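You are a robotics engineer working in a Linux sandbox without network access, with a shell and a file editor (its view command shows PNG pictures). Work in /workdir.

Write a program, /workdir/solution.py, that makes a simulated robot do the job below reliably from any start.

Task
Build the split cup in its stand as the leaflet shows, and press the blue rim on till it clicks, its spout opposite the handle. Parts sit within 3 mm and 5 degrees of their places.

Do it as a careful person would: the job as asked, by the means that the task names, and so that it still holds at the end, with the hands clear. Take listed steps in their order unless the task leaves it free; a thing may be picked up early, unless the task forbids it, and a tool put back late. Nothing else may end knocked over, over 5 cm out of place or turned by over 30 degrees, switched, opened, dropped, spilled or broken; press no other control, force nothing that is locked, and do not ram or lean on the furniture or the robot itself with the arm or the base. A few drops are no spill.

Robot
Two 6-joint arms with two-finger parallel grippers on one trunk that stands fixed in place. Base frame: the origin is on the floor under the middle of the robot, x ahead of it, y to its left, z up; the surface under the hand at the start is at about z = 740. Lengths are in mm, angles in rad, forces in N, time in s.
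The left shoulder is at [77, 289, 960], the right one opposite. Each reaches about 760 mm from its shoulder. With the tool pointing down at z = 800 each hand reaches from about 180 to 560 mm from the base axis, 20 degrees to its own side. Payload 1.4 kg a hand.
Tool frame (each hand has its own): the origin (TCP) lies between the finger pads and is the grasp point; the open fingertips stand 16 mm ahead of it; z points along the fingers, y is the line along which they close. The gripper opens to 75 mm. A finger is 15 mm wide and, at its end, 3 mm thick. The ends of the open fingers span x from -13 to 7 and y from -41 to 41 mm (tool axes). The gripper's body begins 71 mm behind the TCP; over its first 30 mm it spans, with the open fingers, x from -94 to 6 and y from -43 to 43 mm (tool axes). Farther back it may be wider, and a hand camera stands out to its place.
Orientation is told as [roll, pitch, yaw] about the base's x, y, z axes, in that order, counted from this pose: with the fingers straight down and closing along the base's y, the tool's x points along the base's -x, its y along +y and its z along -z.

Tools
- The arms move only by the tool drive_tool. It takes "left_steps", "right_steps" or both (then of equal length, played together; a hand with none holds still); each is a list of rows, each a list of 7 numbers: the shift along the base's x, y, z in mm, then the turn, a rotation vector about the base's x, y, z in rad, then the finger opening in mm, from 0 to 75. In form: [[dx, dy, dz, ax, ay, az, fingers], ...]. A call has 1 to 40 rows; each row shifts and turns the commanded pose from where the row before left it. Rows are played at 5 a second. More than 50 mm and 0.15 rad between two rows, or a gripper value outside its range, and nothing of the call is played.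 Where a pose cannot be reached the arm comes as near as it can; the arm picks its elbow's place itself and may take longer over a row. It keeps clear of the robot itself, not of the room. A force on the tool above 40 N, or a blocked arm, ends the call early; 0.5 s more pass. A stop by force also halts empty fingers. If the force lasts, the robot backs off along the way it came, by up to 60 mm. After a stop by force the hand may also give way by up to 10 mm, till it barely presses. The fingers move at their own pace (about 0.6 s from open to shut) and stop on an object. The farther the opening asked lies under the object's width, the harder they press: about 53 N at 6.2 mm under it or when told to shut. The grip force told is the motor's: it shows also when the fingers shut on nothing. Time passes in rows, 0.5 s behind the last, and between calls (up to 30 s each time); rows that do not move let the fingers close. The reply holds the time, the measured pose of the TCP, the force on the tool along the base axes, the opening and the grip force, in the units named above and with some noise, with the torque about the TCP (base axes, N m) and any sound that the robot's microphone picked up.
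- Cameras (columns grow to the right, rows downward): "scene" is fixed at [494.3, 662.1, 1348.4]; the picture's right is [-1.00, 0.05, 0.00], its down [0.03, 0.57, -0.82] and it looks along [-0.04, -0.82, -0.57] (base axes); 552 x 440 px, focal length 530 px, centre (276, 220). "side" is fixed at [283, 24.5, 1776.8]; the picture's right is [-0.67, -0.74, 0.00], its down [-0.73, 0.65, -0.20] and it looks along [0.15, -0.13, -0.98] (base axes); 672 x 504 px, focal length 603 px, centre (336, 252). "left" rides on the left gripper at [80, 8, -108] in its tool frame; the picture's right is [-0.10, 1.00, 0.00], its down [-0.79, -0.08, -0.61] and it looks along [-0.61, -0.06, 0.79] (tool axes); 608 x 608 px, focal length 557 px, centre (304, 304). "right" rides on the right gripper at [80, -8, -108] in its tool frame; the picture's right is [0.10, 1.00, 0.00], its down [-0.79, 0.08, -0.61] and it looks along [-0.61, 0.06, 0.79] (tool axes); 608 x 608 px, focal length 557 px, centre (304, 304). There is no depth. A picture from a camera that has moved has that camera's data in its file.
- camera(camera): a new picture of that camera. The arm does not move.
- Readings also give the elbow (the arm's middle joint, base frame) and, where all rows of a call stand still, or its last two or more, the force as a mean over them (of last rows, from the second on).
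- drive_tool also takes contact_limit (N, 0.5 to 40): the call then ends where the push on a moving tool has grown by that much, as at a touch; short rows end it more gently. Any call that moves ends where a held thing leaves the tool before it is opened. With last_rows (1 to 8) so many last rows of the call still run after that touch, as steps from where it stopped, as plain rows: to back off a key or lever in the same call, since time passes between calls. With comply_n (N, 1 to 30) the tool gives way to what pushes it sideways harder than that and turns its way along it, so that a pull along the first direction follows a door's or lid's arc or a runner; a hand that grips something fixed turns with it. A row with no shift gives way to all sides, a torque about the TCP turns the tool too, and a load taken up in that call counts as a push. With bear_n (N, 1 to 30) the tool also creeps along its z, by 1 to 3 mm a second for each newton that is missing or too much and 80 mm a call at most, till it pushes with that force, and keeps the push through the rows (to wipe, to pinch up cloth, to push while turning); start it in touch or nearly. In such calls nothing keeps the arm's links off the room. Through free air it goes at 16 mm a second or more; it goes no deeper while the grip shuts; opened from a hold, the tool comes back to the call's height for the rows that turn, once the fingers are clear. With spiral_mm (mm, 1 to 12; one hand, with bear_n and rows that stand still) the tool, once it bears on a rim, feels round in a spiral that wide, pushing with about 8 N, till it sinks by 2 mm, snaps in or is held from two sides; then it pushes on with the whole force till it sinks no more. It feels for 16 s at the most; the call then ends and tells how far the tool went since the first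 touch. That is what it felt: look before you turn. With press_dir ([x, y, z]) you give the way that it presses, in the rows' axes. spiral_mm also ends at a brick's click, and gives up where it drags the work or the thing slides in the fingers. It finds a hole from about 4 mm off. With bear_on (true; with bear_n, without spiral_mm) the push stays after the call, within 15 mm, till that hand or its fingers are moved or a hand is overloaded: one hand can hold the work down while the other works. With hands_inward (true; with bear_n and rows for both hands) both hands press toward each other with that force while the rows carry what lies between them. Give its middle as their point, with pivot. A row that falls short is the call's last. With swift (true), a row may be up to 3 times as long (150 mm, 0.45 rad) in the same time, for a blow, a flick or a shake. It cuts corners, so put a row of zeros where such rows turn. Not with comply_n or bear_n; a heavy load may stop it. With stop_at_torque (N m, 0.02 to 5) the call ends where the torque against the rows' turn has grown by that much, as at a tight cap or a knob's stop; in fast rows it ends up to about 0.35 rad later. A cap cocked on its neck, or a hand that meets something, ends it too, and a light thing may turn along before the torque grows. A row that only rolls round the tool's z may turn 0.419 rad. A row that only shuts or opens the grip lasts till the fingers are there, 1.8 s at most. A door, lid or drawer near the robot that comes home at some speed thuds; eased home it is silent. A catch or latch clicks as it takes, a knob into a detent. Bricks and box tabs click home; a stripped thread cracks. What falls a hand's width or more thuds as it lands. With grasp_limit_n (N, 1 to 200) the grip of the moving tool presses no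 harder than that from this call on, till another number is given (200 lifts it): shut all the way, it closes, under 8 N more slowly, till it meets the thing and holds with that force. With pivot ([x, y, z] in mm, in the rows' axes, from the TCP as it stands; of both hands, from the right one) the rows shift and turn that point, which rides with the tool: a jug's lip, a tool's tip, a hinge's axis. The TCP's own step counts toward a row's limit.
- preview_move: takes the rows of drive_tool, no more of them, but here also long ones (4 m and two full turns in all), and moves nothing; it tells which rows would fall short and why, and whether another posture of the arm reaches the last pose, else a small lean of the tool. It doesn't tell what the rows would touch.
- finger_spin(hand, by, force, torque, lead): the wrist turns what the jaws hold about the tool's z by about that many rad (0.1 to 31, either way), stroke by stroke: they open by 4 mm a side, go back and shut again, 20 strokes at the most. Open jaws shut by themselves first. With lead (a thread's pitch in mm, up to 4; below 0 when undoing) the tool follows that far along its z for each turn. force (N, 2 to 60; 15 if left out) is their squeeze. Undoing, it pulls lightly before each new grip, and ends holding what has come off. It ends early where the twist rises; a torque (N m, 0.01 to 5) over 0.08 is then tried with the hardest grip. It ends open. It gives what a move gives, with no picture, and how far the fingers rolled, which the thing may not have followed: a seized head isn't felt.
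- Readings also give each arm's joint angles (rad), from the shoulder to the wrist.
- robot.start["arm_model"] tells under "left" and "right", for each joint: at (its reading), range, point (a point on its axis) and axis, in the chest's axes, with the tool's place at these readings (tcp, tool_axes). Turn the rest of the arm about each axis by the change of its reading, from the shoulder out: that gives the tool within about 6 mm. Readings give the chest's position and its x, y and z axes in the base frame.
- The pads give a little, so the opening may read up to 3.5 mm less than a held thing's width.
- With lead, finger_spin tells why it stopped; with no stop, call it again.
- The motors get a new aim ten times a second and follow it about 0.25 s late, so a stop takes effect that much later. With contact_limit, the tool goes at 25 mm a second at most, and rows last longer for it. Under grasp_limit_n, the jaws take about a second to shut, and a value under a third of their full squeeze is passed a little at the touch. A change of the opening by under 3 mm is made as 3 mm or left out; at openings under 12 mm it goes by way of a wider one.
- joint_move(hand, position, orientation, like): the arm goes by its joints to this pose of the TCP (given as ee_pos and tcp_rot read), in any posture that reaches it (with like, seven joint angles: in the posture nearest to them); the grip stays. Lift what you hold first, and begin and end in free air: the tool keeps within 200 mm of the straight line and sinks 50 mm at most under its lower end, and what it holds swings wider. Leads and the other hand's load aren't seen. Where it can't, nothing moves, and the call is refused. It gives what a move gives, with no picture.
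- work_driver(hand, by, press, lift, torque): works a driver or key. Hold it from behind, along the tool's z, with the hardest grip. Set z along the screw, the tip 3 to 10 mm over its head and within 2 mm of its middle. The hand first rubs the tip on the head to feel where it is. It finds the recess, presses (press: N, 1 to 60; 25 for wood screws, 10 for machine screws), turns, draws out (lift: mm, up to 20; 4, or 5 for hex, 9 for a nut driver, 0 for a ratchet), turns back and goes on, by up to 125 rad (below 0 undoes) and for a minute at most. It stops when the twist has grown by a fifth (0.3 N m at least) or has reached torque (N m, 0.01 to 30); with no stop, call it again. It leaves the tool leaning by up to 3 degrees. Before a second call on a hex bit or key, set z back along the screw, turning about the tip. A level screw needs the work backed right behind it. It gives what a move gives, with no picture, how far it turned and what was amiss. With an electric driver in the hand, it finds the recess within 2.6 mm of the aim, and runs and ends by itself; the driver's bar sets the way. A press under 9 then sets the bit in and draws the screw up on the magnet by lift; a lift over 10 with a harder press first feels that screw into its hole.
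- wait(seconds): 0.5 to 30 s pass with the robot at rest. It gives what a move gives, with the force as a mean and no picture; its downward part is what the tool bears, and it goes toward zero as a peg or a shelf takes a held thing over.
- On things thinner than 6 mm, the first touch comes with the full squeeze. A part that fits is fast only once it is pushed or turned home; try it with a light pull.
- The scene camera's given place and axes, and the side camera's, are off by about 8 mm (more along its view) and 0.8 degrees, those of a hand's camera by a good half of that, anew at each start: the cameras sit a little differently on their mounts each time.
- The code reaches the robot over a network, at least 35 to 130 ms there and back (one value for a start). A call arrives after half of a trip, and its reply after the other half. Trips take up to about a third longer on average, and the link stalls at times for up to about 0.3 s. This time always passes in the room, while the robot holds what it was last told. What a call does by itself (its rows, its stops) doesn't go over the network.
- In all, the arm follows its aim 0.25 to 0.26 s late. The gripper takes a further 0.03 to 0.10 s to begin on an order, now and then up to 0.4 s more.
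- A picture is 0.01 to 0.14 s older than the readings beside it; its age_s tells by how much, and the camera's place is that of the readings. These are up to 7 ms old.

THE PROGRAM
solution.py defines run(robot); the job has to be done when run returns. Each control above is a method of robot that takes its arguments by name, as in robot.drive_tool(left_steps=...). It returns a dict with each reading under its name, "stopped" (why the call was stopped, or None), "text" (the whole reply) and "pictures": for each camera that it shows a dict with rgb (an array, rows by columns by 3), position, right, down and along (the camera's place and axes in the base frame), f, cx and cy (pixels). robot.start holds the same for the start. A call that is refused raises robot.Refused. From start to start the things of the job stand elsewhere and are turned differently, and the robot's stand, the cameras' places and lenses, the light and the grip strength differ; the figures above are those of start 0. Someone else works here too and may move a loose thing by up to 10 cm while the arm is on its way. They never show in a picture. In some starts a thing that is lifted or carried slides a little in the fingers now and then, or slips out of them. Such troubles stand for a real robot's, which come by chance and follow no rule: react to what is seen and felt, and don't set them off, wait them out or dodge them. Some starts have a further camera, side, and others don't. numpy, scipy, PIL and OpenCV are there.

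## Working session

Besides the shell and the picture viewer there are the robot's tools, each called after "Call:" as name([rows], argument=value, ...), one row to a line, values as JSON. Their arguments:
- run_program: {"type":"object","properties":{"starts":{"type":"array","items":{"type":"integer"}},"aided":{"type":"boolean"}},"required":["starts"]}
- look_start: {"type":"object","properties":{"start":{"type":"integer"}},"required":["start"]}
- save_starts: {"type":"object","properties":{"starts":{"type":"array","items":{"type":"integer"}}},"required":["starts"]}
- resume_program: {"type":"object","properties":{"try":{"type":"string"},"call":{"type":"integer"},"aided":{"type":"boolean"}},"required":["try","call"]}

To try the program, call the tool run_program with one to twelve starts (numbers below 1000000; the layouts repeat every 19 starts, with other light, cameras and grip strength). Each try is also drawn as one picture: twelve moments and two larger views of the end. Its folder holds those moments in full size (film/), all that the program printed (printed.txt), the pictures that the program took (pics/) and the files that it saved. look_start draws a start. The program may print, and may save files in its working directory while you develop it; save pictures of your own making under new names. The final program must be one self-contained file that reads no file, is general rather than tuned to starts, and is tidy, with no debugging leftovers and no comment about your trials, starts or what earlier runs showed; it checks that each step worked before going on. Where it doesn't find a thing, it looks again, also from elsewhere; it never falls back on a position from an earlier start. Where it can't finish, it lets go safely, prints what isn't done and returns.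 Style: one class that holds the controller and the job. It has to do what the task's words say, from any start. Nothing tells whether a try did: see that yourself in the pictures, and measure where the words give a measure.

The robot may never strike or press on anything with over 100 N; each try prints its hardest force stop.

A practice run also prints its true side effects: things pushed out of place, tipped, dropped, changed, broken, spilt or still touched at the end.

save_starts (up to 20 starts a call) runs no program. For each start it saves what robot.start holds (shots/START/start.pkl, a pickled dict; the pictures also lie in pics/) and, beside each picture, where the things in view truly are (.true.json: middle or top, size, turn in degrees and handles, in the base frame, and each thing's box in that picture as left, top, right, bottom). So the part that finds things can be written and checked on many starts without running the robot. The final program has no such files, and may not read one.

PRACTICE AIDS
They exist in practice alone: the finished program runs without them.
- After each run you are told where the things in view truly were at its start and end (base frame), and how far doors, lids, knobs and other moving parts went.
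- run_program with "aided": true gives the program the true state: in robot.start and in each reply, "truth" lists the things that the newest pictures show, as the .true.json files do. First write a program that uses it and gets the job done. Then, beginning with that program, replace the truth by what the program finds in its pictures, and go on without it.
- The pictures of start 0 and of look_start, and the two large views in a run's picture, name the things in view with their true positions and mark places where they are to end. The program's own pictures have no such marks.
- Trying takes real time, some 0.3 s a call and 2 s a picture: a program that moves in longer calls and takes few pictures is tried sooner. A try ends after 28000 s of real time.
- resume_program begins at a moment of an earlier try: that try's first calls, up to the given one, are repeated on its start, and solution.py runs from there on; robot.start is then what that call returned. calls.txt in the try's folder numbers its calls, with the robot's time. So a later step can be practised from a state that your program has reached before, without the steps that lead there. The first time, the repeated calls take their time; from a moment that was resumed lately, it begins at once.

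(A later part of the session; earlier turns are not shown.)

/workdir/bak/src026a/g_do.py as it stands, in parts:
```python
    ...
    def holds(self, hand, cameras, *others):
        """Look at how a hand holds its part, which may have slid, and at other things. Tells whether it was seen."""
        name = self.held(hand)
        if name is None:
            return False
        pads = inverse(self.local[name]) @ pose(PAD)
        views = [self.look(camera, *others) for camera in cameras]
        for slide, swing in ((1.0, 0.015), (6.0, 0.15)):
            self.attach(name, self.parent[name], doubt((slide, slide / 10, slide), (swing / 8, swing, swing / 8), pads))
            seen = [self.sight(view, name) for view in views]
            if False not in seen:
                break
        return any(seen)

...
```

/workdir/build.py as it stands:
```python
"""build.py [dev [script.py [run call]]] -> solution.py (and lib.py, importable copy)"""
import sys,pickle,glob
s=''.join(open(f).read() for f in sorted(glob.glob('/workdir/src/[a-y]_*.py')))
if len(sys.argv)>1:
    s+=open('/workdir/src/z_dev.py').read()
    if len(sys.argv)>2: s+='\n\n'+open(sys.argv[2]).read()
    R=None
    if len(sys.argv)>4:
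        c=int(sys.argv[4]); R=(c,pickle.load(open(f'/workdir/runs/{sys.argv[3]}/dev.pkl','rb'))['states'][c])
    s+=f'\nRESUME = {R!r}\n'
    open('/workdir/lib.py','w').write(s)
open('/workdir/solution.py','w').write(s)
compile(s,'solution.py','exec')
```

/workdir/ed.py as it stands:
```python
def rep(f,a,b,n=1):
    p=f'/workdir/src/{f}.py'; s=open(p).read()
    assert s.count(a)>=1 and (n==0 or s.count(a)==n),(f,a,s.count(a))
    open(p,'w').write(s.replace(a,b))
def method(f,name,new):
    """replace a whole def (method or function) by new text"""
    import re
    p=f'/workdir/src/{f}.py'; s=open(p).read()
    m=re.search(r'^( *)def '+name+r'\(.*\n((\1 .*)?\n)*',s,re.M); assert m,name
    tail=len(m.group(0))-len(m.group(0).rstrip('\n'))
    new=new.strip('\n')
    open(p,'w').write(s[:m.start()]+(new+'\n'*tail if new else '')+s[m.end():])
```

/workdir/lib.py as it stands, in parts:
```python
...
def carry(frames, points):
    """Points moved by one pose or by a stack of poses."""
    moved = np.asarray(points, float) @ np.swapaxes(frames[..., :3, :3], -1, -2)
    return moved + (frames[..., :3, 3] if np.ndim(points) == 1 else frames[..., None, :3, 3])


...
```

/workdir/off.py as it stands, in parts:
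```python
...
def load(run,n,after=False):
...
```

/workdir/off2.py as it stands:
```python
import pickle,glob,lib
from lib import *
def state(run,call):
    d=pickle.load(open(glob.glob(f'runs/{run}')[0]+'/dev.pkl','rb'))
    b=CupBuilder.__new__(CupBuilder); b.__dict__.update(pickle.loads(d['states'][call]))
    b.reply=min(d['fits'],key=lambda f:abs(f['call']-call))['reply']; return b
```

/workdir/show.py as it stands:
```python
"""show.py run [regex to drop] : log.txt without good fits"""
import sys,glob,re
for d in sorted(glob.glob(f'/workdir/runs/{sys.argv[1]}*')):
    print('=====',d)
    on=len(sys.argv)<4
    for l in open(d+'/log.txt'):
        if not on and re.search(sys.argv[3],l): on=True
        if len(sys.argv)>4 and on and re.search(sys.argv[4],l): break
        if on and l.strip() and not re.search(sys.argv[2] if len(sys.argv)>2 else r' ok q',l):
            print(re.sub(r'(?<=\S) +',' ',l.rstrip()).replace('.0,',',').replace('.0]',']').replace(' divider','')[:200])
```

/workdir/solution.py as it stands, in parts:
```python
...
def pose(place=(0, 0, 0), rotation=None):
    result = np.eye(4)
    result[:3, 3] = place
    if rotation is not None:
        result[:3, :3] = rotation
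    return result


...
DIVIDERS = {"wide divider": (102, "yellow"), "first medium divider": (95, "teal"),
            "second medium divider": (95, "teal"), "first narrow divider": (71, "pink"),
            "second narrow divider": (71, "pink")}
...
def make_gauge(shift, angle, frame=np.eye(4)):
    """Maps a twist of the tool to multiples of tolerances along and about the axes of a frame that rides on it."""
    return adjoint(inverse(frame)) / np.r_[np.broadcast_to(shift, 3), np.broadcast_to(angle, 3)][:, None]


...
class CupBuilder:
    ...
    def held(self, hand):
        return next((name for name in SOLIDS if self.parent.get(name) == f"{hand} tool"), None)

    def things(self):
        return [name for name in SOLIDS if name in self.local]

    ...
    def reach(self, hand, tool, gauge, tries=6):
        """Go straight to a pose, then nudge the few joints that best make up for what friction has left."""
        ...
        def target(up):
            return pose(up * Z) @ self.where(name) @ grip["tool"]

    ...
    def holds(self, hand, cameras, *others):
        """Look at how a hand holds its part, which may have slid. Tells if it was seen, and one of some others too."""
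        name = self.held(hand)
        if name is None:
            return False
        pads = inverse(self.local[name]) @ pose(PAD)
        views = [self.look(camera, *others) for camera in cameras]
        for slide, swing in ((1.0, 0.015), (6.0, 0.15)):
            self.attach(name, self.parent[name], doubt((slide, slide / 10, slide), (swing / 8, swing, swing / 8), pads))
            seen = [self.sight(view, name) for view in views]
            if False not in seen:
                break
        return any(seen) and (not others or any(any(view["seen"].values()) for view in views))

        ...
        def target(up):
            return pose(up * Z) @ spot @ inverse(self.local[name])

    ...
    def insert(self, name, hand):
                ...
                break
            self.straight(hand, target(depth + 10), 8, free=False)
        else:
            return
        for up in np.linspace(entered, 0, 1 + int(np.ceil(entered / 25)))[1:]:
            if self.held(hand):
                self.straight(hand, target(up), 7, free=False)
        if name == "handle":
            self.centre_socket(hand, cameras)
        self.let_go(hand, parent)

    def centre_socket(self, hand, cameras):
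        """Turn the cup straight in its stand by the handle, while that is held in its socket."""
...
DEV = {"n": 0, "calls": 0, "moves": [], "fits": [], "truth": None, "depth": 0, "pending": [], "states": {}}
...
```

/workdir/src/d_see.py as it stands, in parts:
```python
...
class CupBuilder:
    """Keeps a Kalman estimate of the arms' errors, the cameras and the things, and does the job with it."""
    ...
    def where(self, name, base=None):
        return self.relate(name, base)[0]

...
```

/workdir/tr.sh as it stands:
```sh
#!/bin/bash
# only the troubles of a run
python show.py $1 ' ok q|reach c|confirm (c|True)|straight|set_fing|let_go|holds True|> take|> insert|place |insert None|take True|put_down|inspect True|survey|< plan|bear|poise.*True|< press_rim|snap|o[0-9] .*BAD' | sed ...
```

```bash
cd /workdir && ./tr.sh 030 | grep -v "press_rim\|watch FAILED"; cat > t18.py <<'EOF'
from off2 import *
import sys,re,collections
np.set_printoptions(precision=1,suppress=True,linewidth=200)
A=collections.defaultdict(list)
for run in sorted(sum((glob.glob(f'runs/{a}*') for a in sys.argv[1:]),[])):
    log=open(run+'/log.txt').read()
    d=pickle.load(open(run+'/dev.pkl','rb'))
    sx=[t for f in d['fits'] for t in f['reply'].get('truth') or [] if t['name']=='cup stand'][0]['centre'][0]
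    for name,body,c,tail in re.findall(r'> insert c\d+ t\d+ (.*divider)([\s\S]*?)> let_go c(\d+)([\s\S]*?)< place',log):
        b=CupBuilder.__new__(CupBuilder); b.__dict__.update(pickle.loads(d['states'][int(c)]))
        hs=[(float(o.split()[1]),float(o.split()[3]),float(x)-sx) for o,x in re.findall(r'holds True w\S+ off \[(.*?)\] true \[(\S+),',body)]
        ins=[(float(o.split()[1]),float(x)-sx) for o,x in re.findall(r'inspect True off \[(.*?)\] true \[(\S+),',tail)][-1]
        mid=carry(b.where(name,'stand'),(0,0,52))[1]; top=carry(b.where(name,'stand'),(0,0,90))[1]; bot=b.where(name,'stand')[1,3]
        away=float(re.findall(r'straight c\d+ \[\s*(\S+)',tail)[0])
        row=[hs[-2][0],hs[-2][2],hs[-1][0],hs[-1][2],bot,mid,top,away,*ins]; A[name.split()[-2]].append(row)
        if abs(ins[1])>=2: print(run[5:],name,np.array(row))
print('aim est,true | entered est,true | down est bot,mid,top | away miss | end est(rel cup), true')
for k,v in A.items(): print(k,len(v),np.mean(v,0),np.std(v,0),'corr',np.corrcoef(np.array(v).T)[-1].round(2))
EOF
python t18.py 028 029 030
```

```text
030_start137
030_start141
030_start142
030_start143
o28 right wide BAD q0.35 e2 s3 [ 0.1 0.8 0.9 0.9 -5.7 -9.2]
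o29 right wide BAD q0.35 e2 s5 [ -0.6 -0.1 0.4 0.1 -3.3 -15.4]
030_start144
030_start145
030_start150
030_start151
028_start128 first narrow divider [ 1.1  2.   1.9  3.   2.6  2.7  2.7 -0.9  1.8  3. ]
028_start132 first medium divider [-0.2 -1.   1.6  0.  -1.2 -1.1 -1.1 -1.7 -0.1 -2. ]
029_start133 first narrow divider [-0.5  0.   0.2  0.   2.3  2.1  2.  -0.1  2.5  2. ]
029_start133 second narrow divider [-0.8 -1.   1.2  1.   1.7  1.7  1.6 -0.5  1.8  2. ]
029_start137 first narrow divider [-0.   1.   0.5  1.   1.4  1.3  1.2 -0.8  1.4  2. ]
029_start138 second narrow divider [-0.3 -1.   1.3  1.   1.9  1.8  1.7 -1.3  1.9  2. ]
029_start139 first narrow divider [ 1.1  1.   1.2  1.   1.3  1.5  1.6 -0.4  1.3  2. ]
029_start139 second narrow divider [ 0.1  1.   1.3  1.   0.8  0.9  1.  -0.7  1.   2. ]
030_start137 second narrow divider [-0.   0.   0.7  1.   0.7  1.   1.2 -0.9  1.3  2. ]
030_start141 wide divider [-0.9 -2.  -1.  -2.   0.4  0.2  0.1 -0.7 -0.9 -2. ]
030_start141 first narrow divider [-1.4 -2.  -0.9 -2.  -0.4 -0.2  0.  -0.2 -1.1 -2. ]
030_start142 first narrow divider [-0.8  0.   0.4  1.   2.3  2.1  2.  -0.2  1.9  2. ]
030_start143 wide divider [-0.9 -3.  -1.1 -2.  -1.2 -1.  -0.9 -1.  -0.7 -2. ]
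030_start145 second narrow divider [ 0.9  2.   0.3  1.   1.   1.1  1.1 -0.3  1.2  2. ]
aim est,true | entered est,true | down est bot,mid,top | away miss | end est(rel cup), true
wide 24 [-0.2 -1.2 -0.1 -1.   0.1  0.1  0.1 -1.1  0.1 -0.6] [0.8 1.  0.8 1.1 0.8 0.7 0.6 1.1 0.6 0.7] corr [ 0.4  0.6  0.4  0.5  0.5  0.5  0.5 -0.2  0.6  1. ]
medium 48 [-0.2 -0.9  0.3 -0.5  0.3  0.4  0.5 -1.   0.6  0. ] [0.7 1.  0.8 1.  0.7 0.6 0.6 0.8 0.5 0.7] corr [ 0.4  0.6  0.4  0.6  0.6  0.6  0.5 -0.2  0.6  1. ]
narrow 48 [-0.1 -0.1  0.4 -0.   0.5  0.6  0.7 -0.6  0.9  0.6] [0.8 1.1 0.8 1.1 0.9 0.8 0.7 0.8 0.8 1.1] corr [ 0.2  0.3  0.5  0.6  0.8  0.8  0.8 -0.1  0.8  1. ]
```

```bash
cd /workdir && python - <<'EOF'
from ed import *
rep('g_do','''            self.centre_socket(hand, cameras)
''','''            self.centre_socket(hand, cameras)
        elif self.held(hand) in DIVIDERS:
            self.reach(hand, target(1), make_gauge((1.5, 0.9, 3), 0.04, self.local[name] @ pose(depth / 2 * Z)))
''')
rep('g_do','''        """Look at how a hand holds its part, which may have slid. Tells if it was seen, and one of some others too."""''',
'''        """Look at how a hand holds its part, which may have slid, and at other things.

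        Tells whether the part was seen, and at least one of the others.
        """''')
EOF
cp -r src bak/src031 && python build.py && awk 'length>120' solution.py | wc -l && grep -c "truth\|pickle\|DEV" solution.py; md5sum solution.py
```

```text
0
0
c730947cc1fcb4ead0c3def7bef72110  solution.py
```

Call:
run_program(starts=[2001,2002,2003,2004,2005,2006,2007])

```text
start 2001: the program ran to its end; ended at 571 s after 413 calls; force stops 0; side effects: none; picture: runs/031_start2001/film.png
truly, at the start (base frame, mm): split cup middle [575.0, 198.0, 791.0], turned 0.0 degrees; wide divider middle [520.0, -255.0, 801.0], turned -90.0 degrees; medium divider middle [520.0, -135.0, 801.0], turned -90.0 degrees; medium divider middle [520.0, -295.0, 801.0], turned -90.0 degrees; narrow divider middle [520.0, -217.0, 801.0], turned -90.0 degrees; narrow divider middle [520.0, -177.0, 801.0], turned -90.0 degrees; cup handle middle [484.0, 331.0, 757.0], turned -25.0 degrees; spout rim middle [680.0, -191.0, 765.0], turned 0.0 degrees; cup stand middle [555.0, 15.0, 763.0], turned -90.0 degrees; split cup board middle [605.0, 15.0, 777.0], turned -90.0 degrees
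truly, at the end (base frame, mm): split cup middle [548.0, 15.0, 809.0], turned -89.0 degrees; wide divider middle [555.0, 15.0, 823.0], turned -90.0 degrees; medium divider middle [557.0, -6.0, 823.0], turned -89.0 degrees; medium divider middle [556.0, 37.0, 823.0], turned -89.0 degrees; narrow divider middle [557.0, 59.0, 823.0], turned -90.0 degrees; narrow divider middle [556.0, -28.0, 823.0], turned -89.0 degrees; cup handle middle [472.0, 14.0, 812.0], turned -89.0 degrees; spout rim middle [569.0, 16.0, 860.0], turned -87.0 degrees

start 2002: the program ran to its end; ended at 491 s after 341 calls; force stops 0; side effects: none; picture: runs/031_start2002/film.png
truly, at the start (base frame, mm): split cup middle [520.0, 172.0, 791.0], turned -15.0 degrees; wide divider middle [470.0, -305.0, 801.0], turned -90.0 degrees; medium divider middle [470.0, -185.0, 801.0], turned -90.0 degrees; medium divider middle [470.0, -345.0, 801.0], turned -90.0 degrees; narrow divider middle [470.0, -267.0, 801.0], turned -90.0 degrees; narrow divider middle [470.0, -227.0, 801.0], turned -90.0 degrees; cup handle middle [405.0, 204.0, 757.0], turned 33.0 degrees; spout rim middle [619.0, -260.0, 765.0], turned -167.0 degrees; cup stand middle [505.0, -35.0, 763.0], turned -90.0 degrees; split cup board middle [555.0, -35.0, 777.0], turned -90.0 degrees
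truly, at the end (base frame, mm): split cup middle [497.0, -36.0, 809.0], turned -90.0 degrees; wide divider middle [504.0, -36.0, 823.0], turned -90.0 degrees; medium divider middle [504.0, -58.0, 823.0], turned -90.0 degrees; medium divider middle [505.0, -14.0, 823.0], turned -90.0 degrees; narrow divider middle [505.0, 9.0, 823.0], turned -90.0 degrees; narrow divider middle [505.0, -80.0, 823.0], turned -90.0 degrees; cup handle middle [421.0, -36.0, 812.0], turned -90.0 degrees; spout rim middle [518.0, -35.0, 860.0], turned -87.0 degrees

start 2003: the program ran to its end; ended at 618 s after 400 calls; force stops 0; side effects: none; picture: runs/031_start2003/film.png
truly, at the start (base frame, mm): split cup middle [603.0, 245.0, 791.0], turned -76.0 degrees; wide divider middle [470.0, -205.0, 801.0], turned -90.0 degrees; medium divider middle [470.0, -85.0, 801.0], turned -90.0 degrees; medium divider middle [470.0, -245.0, 801.0], turned -90.0 degrees; narrow divider middle [470.0, -167.0, 801.0], turned -90.0 degrees; narrow divider middle [470.0, -127.0, 801.0], turned -90.0 degrees; cup handle middle [362.0, 182.0, 748.0], turned -155.0 degrees; spout rim middle [627.0, -121.0, 765.0], turned 87.0 degrees; cup stand middle [505.0, 65.0, 763.0], turned -90.0 degrees; split cup board middle [555.0, 65.0, 777.0], turned -90.0 degrees
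truly, at the end (base frame, mm): split cup middle [498.0, 66.0, 809.0], turned -90.0 degrees; wide divider middle [505.0, 67.0, 823.0], turned -90.0 degrees; medium divider middle [505.0, 45.0, 823.0], turned -90.0 degrees; medium divider middle [505.0, 88.0, 823.0], turned -89.0 degrees; narrow divider middle [505.0, 111.0, 823.0], turned -90.0 degrees; narrow divider middle [506.0, 22.0, 823.0], turned -90.0 degrees; cup handle middle [421.0, 66.0, 812.0], turned -90.0 degrees; spout rim middle [519.0, 66.0, 860.0], turned -89.0 degrees

start 2004: the program ran to its end; ended at 549 s after 402 calls; force stops 0; side effects: none; picture: runs/031_start2004/film.png
truly, at the start (base frame, mm): split cup middle [557.0, 193.0, 791.0], turned -160.0 degrees; wide divider middle [470.0, -305.0, 801.0], turned -90.0 degrees; medium divider middle [470.0, -185.0, 801.0], turned -90.0 degrees; medium divider middle [470.0, -345.0, 801.0], turned -90.0 degrees; narrow divider middle [470.0, -266.0, 801.0], turned -90.0 degrees; narrow divider middle [470.0, -226.0, 801.0], turned -90.0 degrees; cup handle middle [415.0, 246.0, 757.0], turned 58.0 degrees; spout rim middle [630.0, -241.0, 765.0], turned 0.0 degrees; cup stand middle [505.0, -35.0, 763.0], turned -90.0 degrees; split cup board middle [555.0, -35.0, 777.0], turned -90.0 degrees
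truly, at the end (base frame, mm): split cup middle [498.0, -35.0, 809.0], turned -89.0 degrees; wide divider middle [505.0, -35.0, 823.0], turned -89.0 degrees; medium divider middle [504.0, -57.0, 823.0], turned -89.0 degrees; medium divider middle [504.0, -14.0, 823.0], turned -89.0 degrees; narrow divider middle [504.0, 9.0, 823.0], turned -89.0 degrees; narrow divider middle [506.0, -80.0, 823.0], turned -89.0 degrees; cup handle middle [421.0, -36.0, 812.0], turned -89.0 degrees; spout rim middle [519.0, -35.0, 860.0], turned -88.0 degrees

start 2005: the program ran to its end; ended at 646 s after 446 calls; force stops 0; side effects: none; picture: runs/031_start2005/film.png
truly, at the start (base frame, mm): split cup middle [555.0, 196.0, 791.0], turned -21.0 degrees; wide divider middle [470.0, -255.0, 801.0], turned -90.0 degrees; medium divider middle [470.0, -135.0, 801.0], turned -90.0 degrees; medium divider middle [470.0, -295.0, 801.0], turned -90.0 degrees; narrow divider middle [470.0, -216.0, 801.0], turned -90.0 degrees; narrow divider middle [470.0, -176.0, 801.0], turned -90.0 degrees; cup handle middle [459.0, 462.0, 748.0], turned 64.0 degrees; spout rim middle [630.0, -191.0, 765.0], turned 0.0 degrees; cup stand middle [505.0, 15.0, 763.0], turned -90.0 degrees; split cup board middle [555.0, 15.0, 777.0], turned -90.0 degrees
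truly, at the end (base frame, mm): split cup middle [497.0, 15.0, 809.0], turned -90.0 degrees; wide divider middle [504.0, 15.0, 823.0], turned -90.0 degrees; medium divider middle [505.0, -7.0, 823.0], turned -90.0 degrees; medium divider middle [504.0, 37.0, 823.0], turned -90.0 degrees; narrow divider middle [505.0, 59.0, 823.0], turned -90.0 degrees; narrow divider middle [504.0, -29.0, 823.0], turned -90.0 degrees; cup handle middle [421.0, 15.0, 812.0], turned -90.0 degrees; spout rim middle [518.0, 16.0, 860.0], turned -88.0 degrees

start 2006: the program ran to its end; ended at 518 s after 382 calls; force stops 0; side effects: none; picture: runs/031_start2006/film.png
truly, at the start (base frame, mm): split cup middle [581.0, 228.0, 791.0], turned -19.0 degrees; wide divider middle [520.0, -255.0, 801.0], turned -90.0 degrees; medium divider middle [520.0, -135.0, 801.0], turned -90.0 degrees; medium divider middle [520.0, -295.0, 801.0], turned -90.0 degrees; narrow divider middle [520.0, -217.0, 801.0], turned -90.0 degrees; narrow divider middle [520.0, -177.0, 801.0], turned -90.0 degrees; cup handle middle [513.0, 427.0, 757.0], turned -57.0 degrees; spout rim middle [680.0, -191.0, 765.0], turned 0.0 degrees; cup stand middle [555.0, 15.0, 763.0], turned -90.0 degrees; split cup board middle [605.0, 15.0, 777.0], turned -90.0 degrees
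truly, at the end (base frame, mm): split cup middle [548.0, 15.0, 809.0], turned -90.0 degrees; wide divider middle [556.0, 14.0, 823.0], turned -90.0 degrees; medium divider middle [556.0, -7.0, 823.0], turned -90.0 degrees; medium divider middle [556.0, 36.0, 823.0], turned -90.0 degrees; narrow divider middle [557.0, 58.0, 823.0], turned -90.0 degrees; narrow divider middle [557.0, -29.0, 823.0], turned -90.0 degrees; cup handle middle [471.0, 15.0, 812.0], turned -90.0 degrees; spout rim middle [569.0, 15.0, 860.0], turned -90.0 degrees

start 2007: the program ran to its end; ended at 618 s after 411 calls; force stops 0; side effects: none; picture: runs/031_start2007/film.png
truly, at the start (base frame, mm): split cup middle [645.0, 121.0, 791.0], turned -1.0 degrees; wide divider middle [520.0, -355.0, 801.0], turned -90.0 degrees; medium divider middle [520.0, -235.0, 801.0], turned -90.0 degrees; medium divider middle [520.0, -395.0, 801.0], turned -90.0 degrees; narrow divider middle [520.0, -317.0, 801.0], turned -90.0 degrees; narrow divider middle [520.0, -277.0, 801.0], turned -90.0 degrees; cup handle middle [482.0, 212.0, 757.0], turned -76.0 degrees; spout rim middle [680.0, -291.0, 765.0], turned 0.0 degrees; cup stand middle [555.0, -85.0, 763.0], turned -90.0 degrees; split cup board middle [605.0, -85.0, 777.0], turned -90.0 degrees
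truly, at the end (base frame, mm): split cup middle [547.0, -84.0, 809.0], turned -90.0 degrees; wide divider middle [555.0, -84.0, 823.0], turned -90.0 degrees; medium divider middle [555.0, -62.0, 823.0], turned -90.0 degrees; medium divider middle [555.0, -106.0, 823.0], turned -90.0 degrees; narrow divider middle [555.0, -40.0, 823.0], turned -90.0 degrees; narrow divider middle [554.0, -128.0, 823.0], turned -90.0 degrees; cup handle middle [470.0, -84.0, 812.0], turned -90.0 degrees; spout rim middle [568.0, -84.0, 860.0], turned -88.0 degrees
```

View /workdir/runs/031_start2003/film.png

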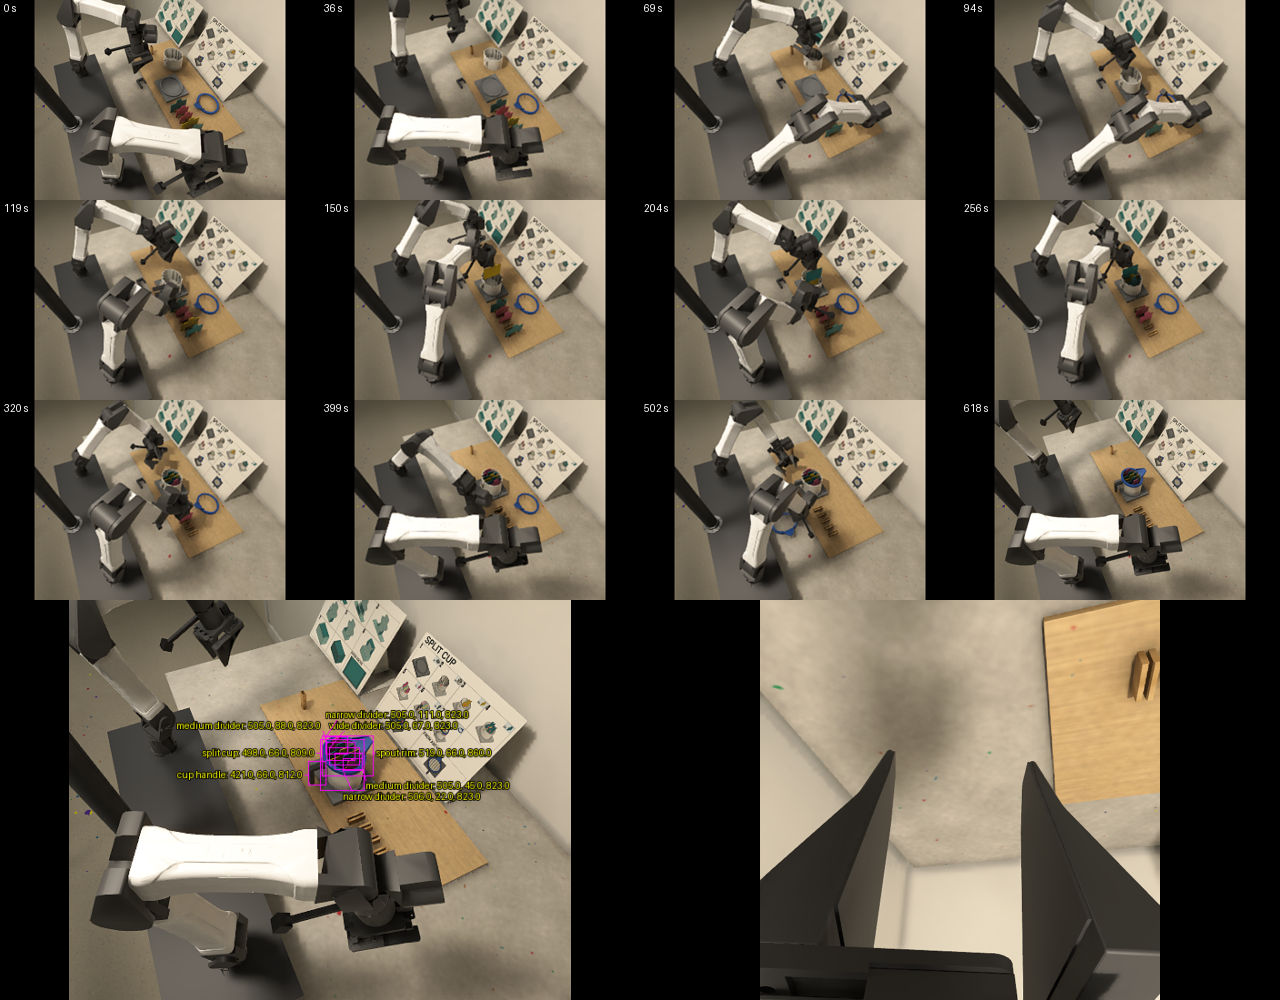

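Call:
run_program(starts=[2008,2009,2010,2011,2012,2013])

```text
start 2008: the program ran to its end; ended at 594 s after 418 calls; force stops 0; side effects: none; picture: runs/032_start2008/film.png
truly, at the start (base frame, mm): split cup middle [643.0, 100.0, 791.0], turned -11.0 degrees; wide divider middle [520.0, -355.0, 801.0], turned -90.0 degrees; medium divider middle [520.0, -235.0, 801.0], turned -90.0 degrees; medium divider middle [520.0, -395.0, 801.0], turned -90.0 degrees; narrow divider middle [520.0, -316.0, 801.0], turned -90.0 degrees; narrow divider middle [520.0, -276.0, 801.0], turned -90.0 degrees; cup handle middle [565.0, 318.0, 757.0], turned -79.0 degrees; spout rim middle [680.0, -291.0, 765.0], turned 0.0 degrees; cup stand middle [555.0, -85.0, 763.0], turned -90.0 degrees; split cup board middle [605.0, -85.0, 777.0], turned -90.0 degrees
truly, at the end (base frame, mm): split cup middle [547.0, -85.0, 809.0], turned -91.0 degrees; wide divider middle [555.0, -84.0, 823.0], turned -91.0 degrees; medium divider middle [554.0, -107.0, 823.0], turned -91.0 degrees; medium divider middle [554.0, -63.0, 823.0], turned -91.0 degrees; narrow divider middle [555.0, -41.0, 823.0], turned -91.0 degrees; narrow divider middle [554.0, -128.0, 823.0], turned -91.0 degrees; cup handle middle [470.0, -83.0, 812.0], turned -91.0 degrees; spout rim middle [568.0, -85.0, 860.0], turned -90.0 degrees

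start 2009: the program ran to its end; ended at 604 s after 422 calls; force stops 0; side effects: none; picture: runs/032_start2009/film.png
truly, at the start (base frame, mm): split cup middle [608.0, 110.0, 791.0], turned -176.0 degrees; wide divider middle [470.0, -355.0, 801.0], turned -90.0 degrees; medium divider middle [470.0, -235.0, 801.0], turned -90.0 degrees; medium divider middle [470.0, -395.0, 801.0], turned -90.0 degrees; narrow divider middle [470.0, -317.0, 801.0], turned -90.0 degrees; narrow divider middle [470.0, -277.0, 801.0], turned -90.0 degrees; cup handle middle [497.0, 297.0, 757.0], turned 104.0 degrees; spout rim middle [630.0, -291.0, 765.0], turned 0.0 degrees; cup stand middle [505.0, -85.0, 763.0], turned -90.0 degrees; split cup board middle [555.0, -85.0, 777.0], turned -90.0 degrees
truly, at the end (base frame, mm): split cup middle [497.0, -85.0, 809.0], turned -90.0 degrees; wide divider middle [504.0, -85.0, 823.0], turned -90.0 degrees; medium divider middle [504.0, -63.0, 823.0], turned -90.0 degrees; medium divider middle [505.0, -107.0, 823.0], turned -90.0 degrees; narrow divider middle [506.0, -41.0, 823.0], turned -90.0 degrees; narrow divider middle [505.0, -129.0, 823.0], turned -90.0 degrees; cup handle middle [421.0, -84.0, 812.0], turned -90.0 degrees; spout rim middle [518.0, -84.0, 860.0], turned -88.0 degrees

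start 2010: the program ran to its end; ended at 516 s after 368 calls; force stops 0; side effects: none; picture: runs/032_start2010/film.png
truly, at the start (base frame, mm): split cup middle [557.0, 129.0, 791.0], turned 10.0 degrees; wide divider middle [470.0, -355.0, 801.0], turned -90.0 degrees; medium divider middle [470.0, -235.0, 801.0], turned -90.0 degrees; medium divider middle [470.0, -395.0, 801.0], turned -90.0 degrees; narrow divider middle [470.0, -317.0, 801.0], turned -90.0 degrees; narrow divider middle [470.0, -277.0, 801.0], turned -90.0 degrees; cup handle middle [427.0, 219.0, 757.0], turned -126.0 degrees; spout rim middle [630.0, -291.0, 765.0], turned 0.0 degrees; cup stand middle [505.0, -85.0, 763.0], turned -90.0 degrees; split cup board middle [555.0, -85.0, 777.0], turned -90.0 degrees
truly, at the end (base frame, mm): split cup middle [497.0, -85.0, 809.0], turned -91.0 degrees; wide divider middle [504.0, -86.0, 823.0], turned -91.0 degrees; medium divider middle [505.0, -63.0, 823.0], turned -91.0 degrees; medium divider middle [505.0, -107.0, 823.0], turned -91.0 degrees; narrow divider middle [505.0, -130.0, 823.0], turned -90.0 degrees; narrow divider middle [505.0, -41.0, 823.0], turned -91.0 degrees; cup handle middle [421.0, -85.0, 812.0], turned -91.0 degrees; spout rim middle [518.0, -85.0, 860.0], turned -89.0 degrees

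start 2011: the program ran to its end; ended at 521 s after 368 calls; force stops 0; side effects: none; picture: runs/032_start2011/film.png
truly, at the start (base frame, mm): split cup middle [577.0, 96.0, 791.0], turned 97.0 degrees; wide divider middle [470.0, -355.0, 801.0], turned -90.0 degrees; medium divider middle [470.0, -235.0, 801.0], turned -90.0 degrees; medium divider middle [470.0, -395.0, 801.0], turned -90.0 degrees; narrow divider middle [470.0, -317.0, 801.0], turned -90.0 degrees; narrow divider middle [470.0, -277.0, 801.0], turned -90.0 degrees; cup handle middle [434.0, 180.0, 757.0], turned -51.0 degrees; spout rim middle [630.0, -291.0, 765.0], turned 0.0 degrees; cup stand middle [505.0, -85.0, 763.0], turned -90.0 degrees; split cup board middle [555.0, -85.0, 777.0], turned -90.0 degrees
truly, at the end (base frame, mm): split cup middle [497.0, -86.0, 809.0], turned -90.0 degrees; wide divider middle [506.0, -86.0, 823.0], turned -90.0 degrees; medium divider middle [506.0, -64.0, 823.0], turned -90.0 degrees; medium divider middle [505.0, -108.0, 823.0], turned -90.0 degrees; narrow divider middle [506.0, -42.0, 823.0], turned -90.0 degrees; narrow divider middle [506.0, -130.0, 823.0], turned -90.0 degrees; cup handle middle [421.0, -86.0, 812.0], turned -90.0 degrees; spout rim middle [518.0, -86.0, 860.0], turned -91.0 degrees

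start 2012: the program ran to its end; ended at 558 s after 398 calls; force stops 0; side effects: none; picture: runs/032_start2012/film.png
truly, at the start (base frame, mm): split cup middle [623.0, 134.0, 791.0], turned -170.0 degrees; wide divider middle [520.0, -355.0, 801.0], turned -90.0 degrees; medium divider middle [520.0, -235.0, 801.0], turned -90.0 degrees; medium divider middle [520.0, -395.0, 801.0], turned -90.0 degrees; narrow divider middle [520.0, -316.0, 801.0], turned -90.0 degrees; narrow divider middle [520.0, -276.0, 801.0], turned -90.0 degrees; cup handle middle [489.0, 255.0, 757.0], turned -62.0 degrees; spout rim middle [680.0, -271.0, 765.0], turned -100.0 degrees; cup stand middle [555.0, -85.0, 763.0], turned -90.0 degrees
truly, at the end (base frame, mm): split cup middle [548.0, -86.0, 809.0], turned -90.0 degrees; wide divider middle [556.0, -86.0, 823.0], turned -90.0 degrees; medium divider middle [556.0, -64.0, 823.0], turned -90.0 degrees; medium divider middle [556.0, -108.0, 823.0], turned -90.0 degrees; narrow divider middle [556.0, -42.0, 823.0], turned -90.0 degrees; narrow divider middle [557.0, -130.0, 823.0], turned -90.0 degrees; cup handle middle [472.0, -86.0, 812.0], turned -90.0 degrees; spout rim middle [569.0, -85.0, 860.0], turned -88.0 degrees

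start 2013: the program ran to its end; ended at 494 s after 341 calls; force stops 0; side effects: none; picture: runs/032_start2013/film.png
truly, at the start (base frame, mm): split cup middle [578.0, 154.0, 791.0], turned -100.0 degrees; wide divider middle [470.0, -305.0, 801.0], turned -90.0 degrees; medium divider middle [470.0, -185.0, 801.0], turned -90.0 degrees; medium divider middle [470.0, -345.0, 801.0], turned -90.0 degrees; narrow divider middle [470.0, -267.0, 801.0], turned -90.0 degrees; narrow divider middle [470.0, -227.0, 801.0], turned -90.0 degrees; cup handle middle [432.0, 271.0, 757.0], turned -53.0 degrees; spout rim middle [630.0, -241.0, 765.0], turned 0.0 degrees; cup stand middle [505.0, -35.0, 763.0], turned -90.0 degrees; split cup board middle [555.0, -35.0, 777.0], turned -90.0 degrees
truly, at the end (base frame, mm): split cup middle [497.0, -35.0, 809.0], turned -89.0 degrees; wide divider middle [505.0, -35.0, 823.0], turned -89.0 degrees; medium divider middle [505.0, -56.0, 823.0], turned -89.0 degrees; medium divider middle [505.0, -12.0, 823.0], turned -89.0 degrees; narrow divider middle [506.0, 9.0, 823.0], turned -89.0 degrees; narrow divider middle [506.0, -78.0, 823.0], turned -89.0 degrees; cup handle middle [421.0, -35.0, 812.0], turned -89.0 degrees; spout rim middle [518.0, -34.0, 860.0], turned -88.0 degrees
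```

Call:
run_program(starts=[2014,2015,2016,2017,2018,2019])

```text
start 2014: the program ran to its end; ended at 569 s after 412 calls; force stops 0; side effects: none; picture: runs/033_start2014/film.png
truly, at the start (base frame, mm): split cup middle [525.0, 148.0, 791.0], turned 0.0 degrees; wide divider middle [470.0, -305.0, 801.0], turned -90.0 degrees; medium divider middle [470.0, -185.0, 801.0], turned -90.0 degrees; medium divider middle [470.0, -345.0, 801.0], turned -90.0 degrees; narrow divider middle [470.0, -266.0, 801.0], turned -90.0 degrees; narrow divider middle [470.0, -226.0, 801.0], turned -90.0 degrees; cup handle middle [554.0, 231.0, 772.0], turned -113.0 degrees; spout rim middle [630.0, -241.0, 765.0], turned 0.0 degrees; cup stand middle [505.0, -35.0, 763.0], turned -90.0 degrees; split cup board middle [555.0, -35.0, 777.0], turned -90.0 degrees
truly, at the end (base frame, mm): split cup middle [497.0, -36.0, 809.0], turned -90.0 degrees; wide divider middle [504.0, -35.0, 823.0], turned -90.0 degrees; medium divider middle [504.0, -57.0, 823.0], turned -90.0 degrees; medium divider middle [505.0, -14.0, 823.0], turned -90.0 degrees; narrow divider middle [506.0, 8.0, 823.0], turned -90.0 degrees; narrow divider middle [505.0, -80.0, 823.0], turned -90.0 degrees; cup handle middle [421.0, -35.0, 812.0], turned -90.0 degrees; spout rim middle [518.0, -35.0, 860.0], turned -87.0 degrees

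start 2015: the program ran to its end; ended at 568 s after 422 calls; force stops 0; side effects: none; picture: runs/033_start2015/film.png
truly, at the start (base frame, mm): split cup middle [607.0, 126.0, 791.0], turned 3.0 degrees; wide divider middle [470.0, -355.0, 801.0], turned -90.0 degrees; medium divider middle [470.0, -235.0, 801.0], turned -90.0 degrees; medium divider middle [470.0, -395.0, 801.0], turned -90.0 degrees; narrow divider middle [470.0, -316.0, 801.0], turned -90.0 degrees; narrow divider middle [470.0, -276.0, 801.0], turned -90.0 degrees; cup handle middle [417.0, 269.0, 757.0], turned -123.0 degrees; spout rim middle [630.0, -291.0, 765.0], turned 0.0 degrees; cup stand middle [505.0, -85.0, 763.0], turned -90.0 degrees; split cup board middle [555.0, -85.0, 777.0], turned -90.0 degrees
truly, at the end (base frame, mm): split cup middle [497.0, -85.0, 809.0], turned -89.0 degrees; wide divider middle [505.0, -85.0, 823.0], turned -89.0 degrees; medium divider middle [504.0, -63.0, 823.0], turned -89.0 degrees; medium divider middle [505.0, -107.0, 823.0], turned -89.0 degrees; narrow divider middle [506.0, -42.0, 823.0], turned -89.0 degrees; narrow divider middle [506.0, -129.0, 823.0], turned -89.0 degrees; cup handle middle [421.0, -87.0, 812.0], turned -89.0 degrees; spout rim middle [518.0, -85.0, 860.0], turned -89.0 degrees

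start 2016: the program ran to its end; ended at 471 s after 353 calls; force stops 0; side effects: none; picture: runs/033_start2016/film.png
truly, at the start (base frame, mm): split cup middle [602.0, 211.0, 791.0], turned -110.0 degrees; wide divider middle [470.0, -255.0, 801.0], turned -90.0 degrees; medium divider middle [470.0, -135.0, 801.0], turned -90.0 degrees; medium divider middle [470.0, -295.0, 801.0], turned -90.0 degrees; narrow divider middle [470.0, -217.0, 801.0], turned -90.0 degrees; narrow divider middle [470.0, -177.0, 801.0], turned -90.0 degrees; cup handle middle [334.0, 157.0, 748.0], turned 145.0 degrees; spout rim middle [630.0, -191.0, 765.0], turned 0.0 degrees; cup stand middle [505.0, 15.0, 763.0], turned -90.0 degrees; split cup board middle [555.0, 15.0, 777.0], turned -90.0 degrees
truly, at the end (base frame, mm): split cup middle [498.0, 15.0, 809.0], turned -90.0 degrees; wide divider middle [504.0, 14.0, 823.0], turned -90.0 degrees; medium divider middle [505.0, 36.0, 823.0], turned -90.0 degrees; medium divider middle [505.0, -8.0, 823.0], turned -90.0 degrees; narrow divider middle [505.0, -30.0, 823.0], turned -90.0 degrees; narrow divider middle [507.0, 59.0, 823.0], turned -90.0 degrees; cup handle middle [421.0, 15.0, 812.0], turned -90.0 degrees; spout rim middle [519.0, 15.0, 860.0], turned -88.0 degrees

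start 2017: the program ran to its end; ended at 577 s after 396 calls; force stops 0; side effects: none; picture: runs/033_start2017/film.png
truly, at the start (base frame, mm): split cup middle [522.0, 82.0, 791.0], turned 94.0 degrees; wide divider middle [470.0, -405.0, 801.0], turned -90.0 degrees; medium divider middle [470.0, -285.0, 801.0], turned -90.0 degrees; medium divider middle [470.0, -445.0, 801.0], turned -90.0 degrees; narrow divider middle [470.0, -367.0, 801.0], turned -90.0 degrees; narrow divider middle [470.0, -327.0, 801.0], turned -90.0 degrees; cup handle middle [487.0, 233.0, 772.0], turned -176.0 degrees; spout rim middle [630.0, -341.0, 765.0], turned 0.0 degrees; cup stand middle [505.0, -135.0, 763.0], turned -90.0 degrees; split cup board middle [555.0, -135.0, 777.0], turned -90.0 degrees
truly, at the end (base frame, mm): split cup middle [497.0, -135.0, 809.0], turned -90.0 degrees; wide divider middle [503.0, -135.0, 823.0], turned -90.0 degrees; medium divider middle [504.0, -113.0, 823.0], turned -90.0 degrees; medium divider middle [504.0, -157.0, 823.0], turned -90.0 degrees; narrow divider middle [505.0, -91.0, 823.0], turned -90.0 degrees; narrow divider middle [505.0, -179.0, 823.0], turned -90.0 degrees; cup handle middle [420.0, -135.0, 812.0], turned -90.0 degrees; spout rim middle [518.0, -135.0, 860.0], turned -91.0 degrees; cup stand middle [505.0, -135.0, 763.0], turned -90.0 degrees

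start 2018: the program ran to its end; ended at 512 s after 359 calls; force stops 0; side effects: none; picture: runs/033_start2018/film.png
truly, at the start (base frame, mm): split cup middle [549.0, 207.0, 791.0], turned 10.0 degrees; wide divider middle [470.0, -255.0, 801.0], turned -90.0 degrees; medium divider middle [470.0, -135.0, 801.0], turned -90.0 degrees; medium divider middle [470.0, -295.0, 801.0], turned -90.0 degrees; narrow divider middle [470.0, -217.0, 801.0], turned -90.0 degrees; narrow divider middle [470.0, -177.0, 801.0], turned -90.0 degrees; cup handle middle [476.0, 370.0, 757.0], turned -49.0 degrees; spout rim middle [616.0, -171.0, 765.0], turned -88.0 degrees; cup stand middle [505.0, 15.0, 763.0], turned -90.0 degrees; split cup board middle [555.0, 15.0, 777.0], turned -90.0 degrees
truly, at the end (base frame, mm): split cup middle [497.0, 14.0, 809.0], turned -90.0 degrees; wide divider middle [504.0, 15.0, 823.0], turned -90.0 degrees; medium divider middle [504.0, -7.0, 823.0], turned -90.0 degrees; medium divider middle [505.0, 37.0, 823.0], turned -90.0 degrees; narrow divider middle [505.0, 59.0, 823.0], turned -90.0 degrees; narrow divider middle [505.0, -29.0, 823.0], turned -90.0 degrees; cup handle middle [421.0, 14.0, 812.0], turned -90.0 degrees; spout rim middle [518.0, 15.0, 860.0], turned -88.0 degrees

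start 2019: the program ran to its end; ended at 511 s after 371 calls; force stops 0; side effects: none; picture: runs/033_start2019/film.png
truly, at the start (base frame, mm): split cup middle [566.0, 150.0, 791.0], turned -2.0 degrees; wide divider middle [470.0, -305.0, 801.0], turned -90.0 degrees; medium divider middle [470.0, -185.0, 801.0], turned -90.0 degrees; medium divider middle [470.0, -345.0, 801.0], turned -90.0 degrees; narrow divider middle [470.0, -267.0, 801.0], turned -90.0 degrees; narrow divider middle [470.0, -227.0, 801.0], turned -90.0 degrees; cup handle middle [471.0, 332.0, 757.0], turned -48.0 degrees; spout rim middle [630.0, -241.0, 765.0], turned 0.0 degrees; cup stand middle [505.0, -35.0, 763.0], turned -90.0 degrees; split cup board middle [555.0, -35.0, 777.0], turned -90.0 degrees
truly, at the end (base frame, mm): split cup middle [499.0, -35.0, 809.0], turned -91.0 degrees; wide divider middle [507.0, -35.0, 823.0], turned -91.0 degrees; medium divider middle [507.0, -13.0, 823.0], turned -91.0 degrees; medium divider middle [506.0, -57.0, 823.0], turned -91.0 degrees; narrow divider middle [508.0, 9.0, 823.0], turned -91.0 degrees; narrow divider middle [505.0, -80.0, 823.0], turned -91.0 degrees; cup handle middle [422.0, -34.0, 812.0], turned -91.0 degrees; spout rim middle [520.0, -35.0, 860.0], turned -89.0 degrees
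```

```bash
cd /workdir && md5sum solution.py runs/03[123]_*/solution.py | cut -c1-32 | uniq -c; cat runs/03[123]_*/printed.txt | wc -c; sed -n 35,38p runs/028_start127/calls.txt; for r in runs/03[123]_*; do x=$(grep -vE " s (drive_tool|camera)$" $r/calls.txt | cut -c1-110 | tr '\n' ';'); [ -n "$x" ] && echo "$r $x"; done; grep -c "^class " solution.py; grep -n "#" solution.py | grep -v -- "-----" | cut -c1-140 | sed 's/.*#/#/'
```

```text
     20 c730947cc1fcb4ead0c3def7bef72110
0
35 100.2 s camera
36 102.8 s drive_tool
37 103.5 s joint_move
38 108.3 s drive_tool
1
# Sections of a finger: z, its two edges in x, its inner and outer face in y.
# hue and its half width, range of saturation, range of brightness, how much an edge must leave the colour
# directions in a picture
# a face seen more flatly than this loses its colour
# how far a moving joint trails its command
# how far it slips once it breaks free
# N mm per rad
# x and z of the steps of the space that the robot keeps free
# a change of posture that lifts the whole hand
# the line of sight of a hand's camera that passes well clear of its fingers
# the middle of the fingers' rounded ends, in the tool frame
# how far a hand strays from what its calibrated joints tell
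# the share of its edges that must show to keep track of a thing, and to find it
# no hand can take a part that lies nearer to the trunk
# In the leaflet's order: what each part goes into, its pose there, and how far above that pose it first meets it.
# the end of each part that enters first
# how well it has to be aimed
# how far off it may seem while it sits right
# The hands' first views: how far beside the stand each is aimed, from which direction and from how far.
```

```bash
cd /workdir && md5sum solution.py && wc -l solution.py && python -m py_compile solution.py && echo compiled && grep -nE '^class |^def |open\(|pickle|truth|imwrite|\.save\(' solution.py
```

```text
c730947cc1fcb4ead0c3def7bef72110  solution.py
1633 solution.py
compiled
20:def turn(vector):
24:def pose(place=(0, 0, 0), rotation=None):
32:def flat_pose(x, y, z, yaw):
36:def inverse(frame):
40:def carry(frames, points):
46:def twist(steps):
55:def untwist(frame):
59:def adjoint(frame):
65:def doubt(shift, angle, frame=None):
73:def blend(first, last, shares):
78:def unit(vectors):
85:def loft(rings, tube=False, weight=1.0, creases=1.0):
107:def oval(a, b, z, count=48):
112:def oblong(xs, ys, z):
117:def block(xs, ys, zs, **options):
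121:def bevelled(xs, ys, zs, bevel):
130:def join(*solids, colour=None, spacing=9.0):
141:def cup_solid():
153:def stand_solid():
160:def board_solid():
168:def divider_solid(width, colour):
177:def handle_solid():
183:def rim_solid():
194:def hand_solid(opening, swell=0.0):
235:def white_of(rgb):
245:def camera_pose(picture):
250:def make_view(camera, picture, white):
261:def colour_map(view, colour):
272:def project(view, points):
277:def pixel_values(image, pixels, margin=0):
285:def cover(view, points):
291:def hidden(points, faces):
300:def outline(view, solid, frame, others=(), spacing=6.0, masked=True):
329:def slopes(view, samples, frame):
340:def steps_near(view, samples, pixels, normal, reach):
358:def fit(view, solid, frame, mean, spread, others, spacing, reaches=(9, 5, 3)):
383:def edge_maps(view, colour, blur):
401:def scores(view, samples, frames, blur, count=90):
414:def fit_near(view, solid, mean, spread, others=()):
435:def sweep(view, solid, ground, rests, places, keep=6):
483:def hinge(axis, angles, offset):
493:def links(hand, joints):
502:def tool_at(hand, joints):
506:def joints_for(hand, tools):
523:def slack(hand, joints):
531:def tool_jacobian(hand, joints):
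538:def camera_mount(hand):
544:def finger_points(opening, side, zs, swell=0.0):
555:def hand_points(opening):
561:def arm_bodies(hand, joints):
569:def arm_points(hand, joints, opening):
575:def make_gauge(shift, angle, frame=np.eye(4)):
580:def relief_cells(points):
585:def headroom(heights, clouds):
613:def pressing(place, axes):
622:def pinches(point, closing, inward, leans, width, opening, merit=0.0, centred=0.0):
638:def round_pinches(a, b, z, degrees, **options):
643:def cup_grips():
650:def rim_grips():
654:def fits(grip, solid):
663:def handle_grips():
678:def divider_grips():
693:def ground_level(places):
699:def resting(name, *turns):
740:class CupBuilder:
1632:def run(robot):
```

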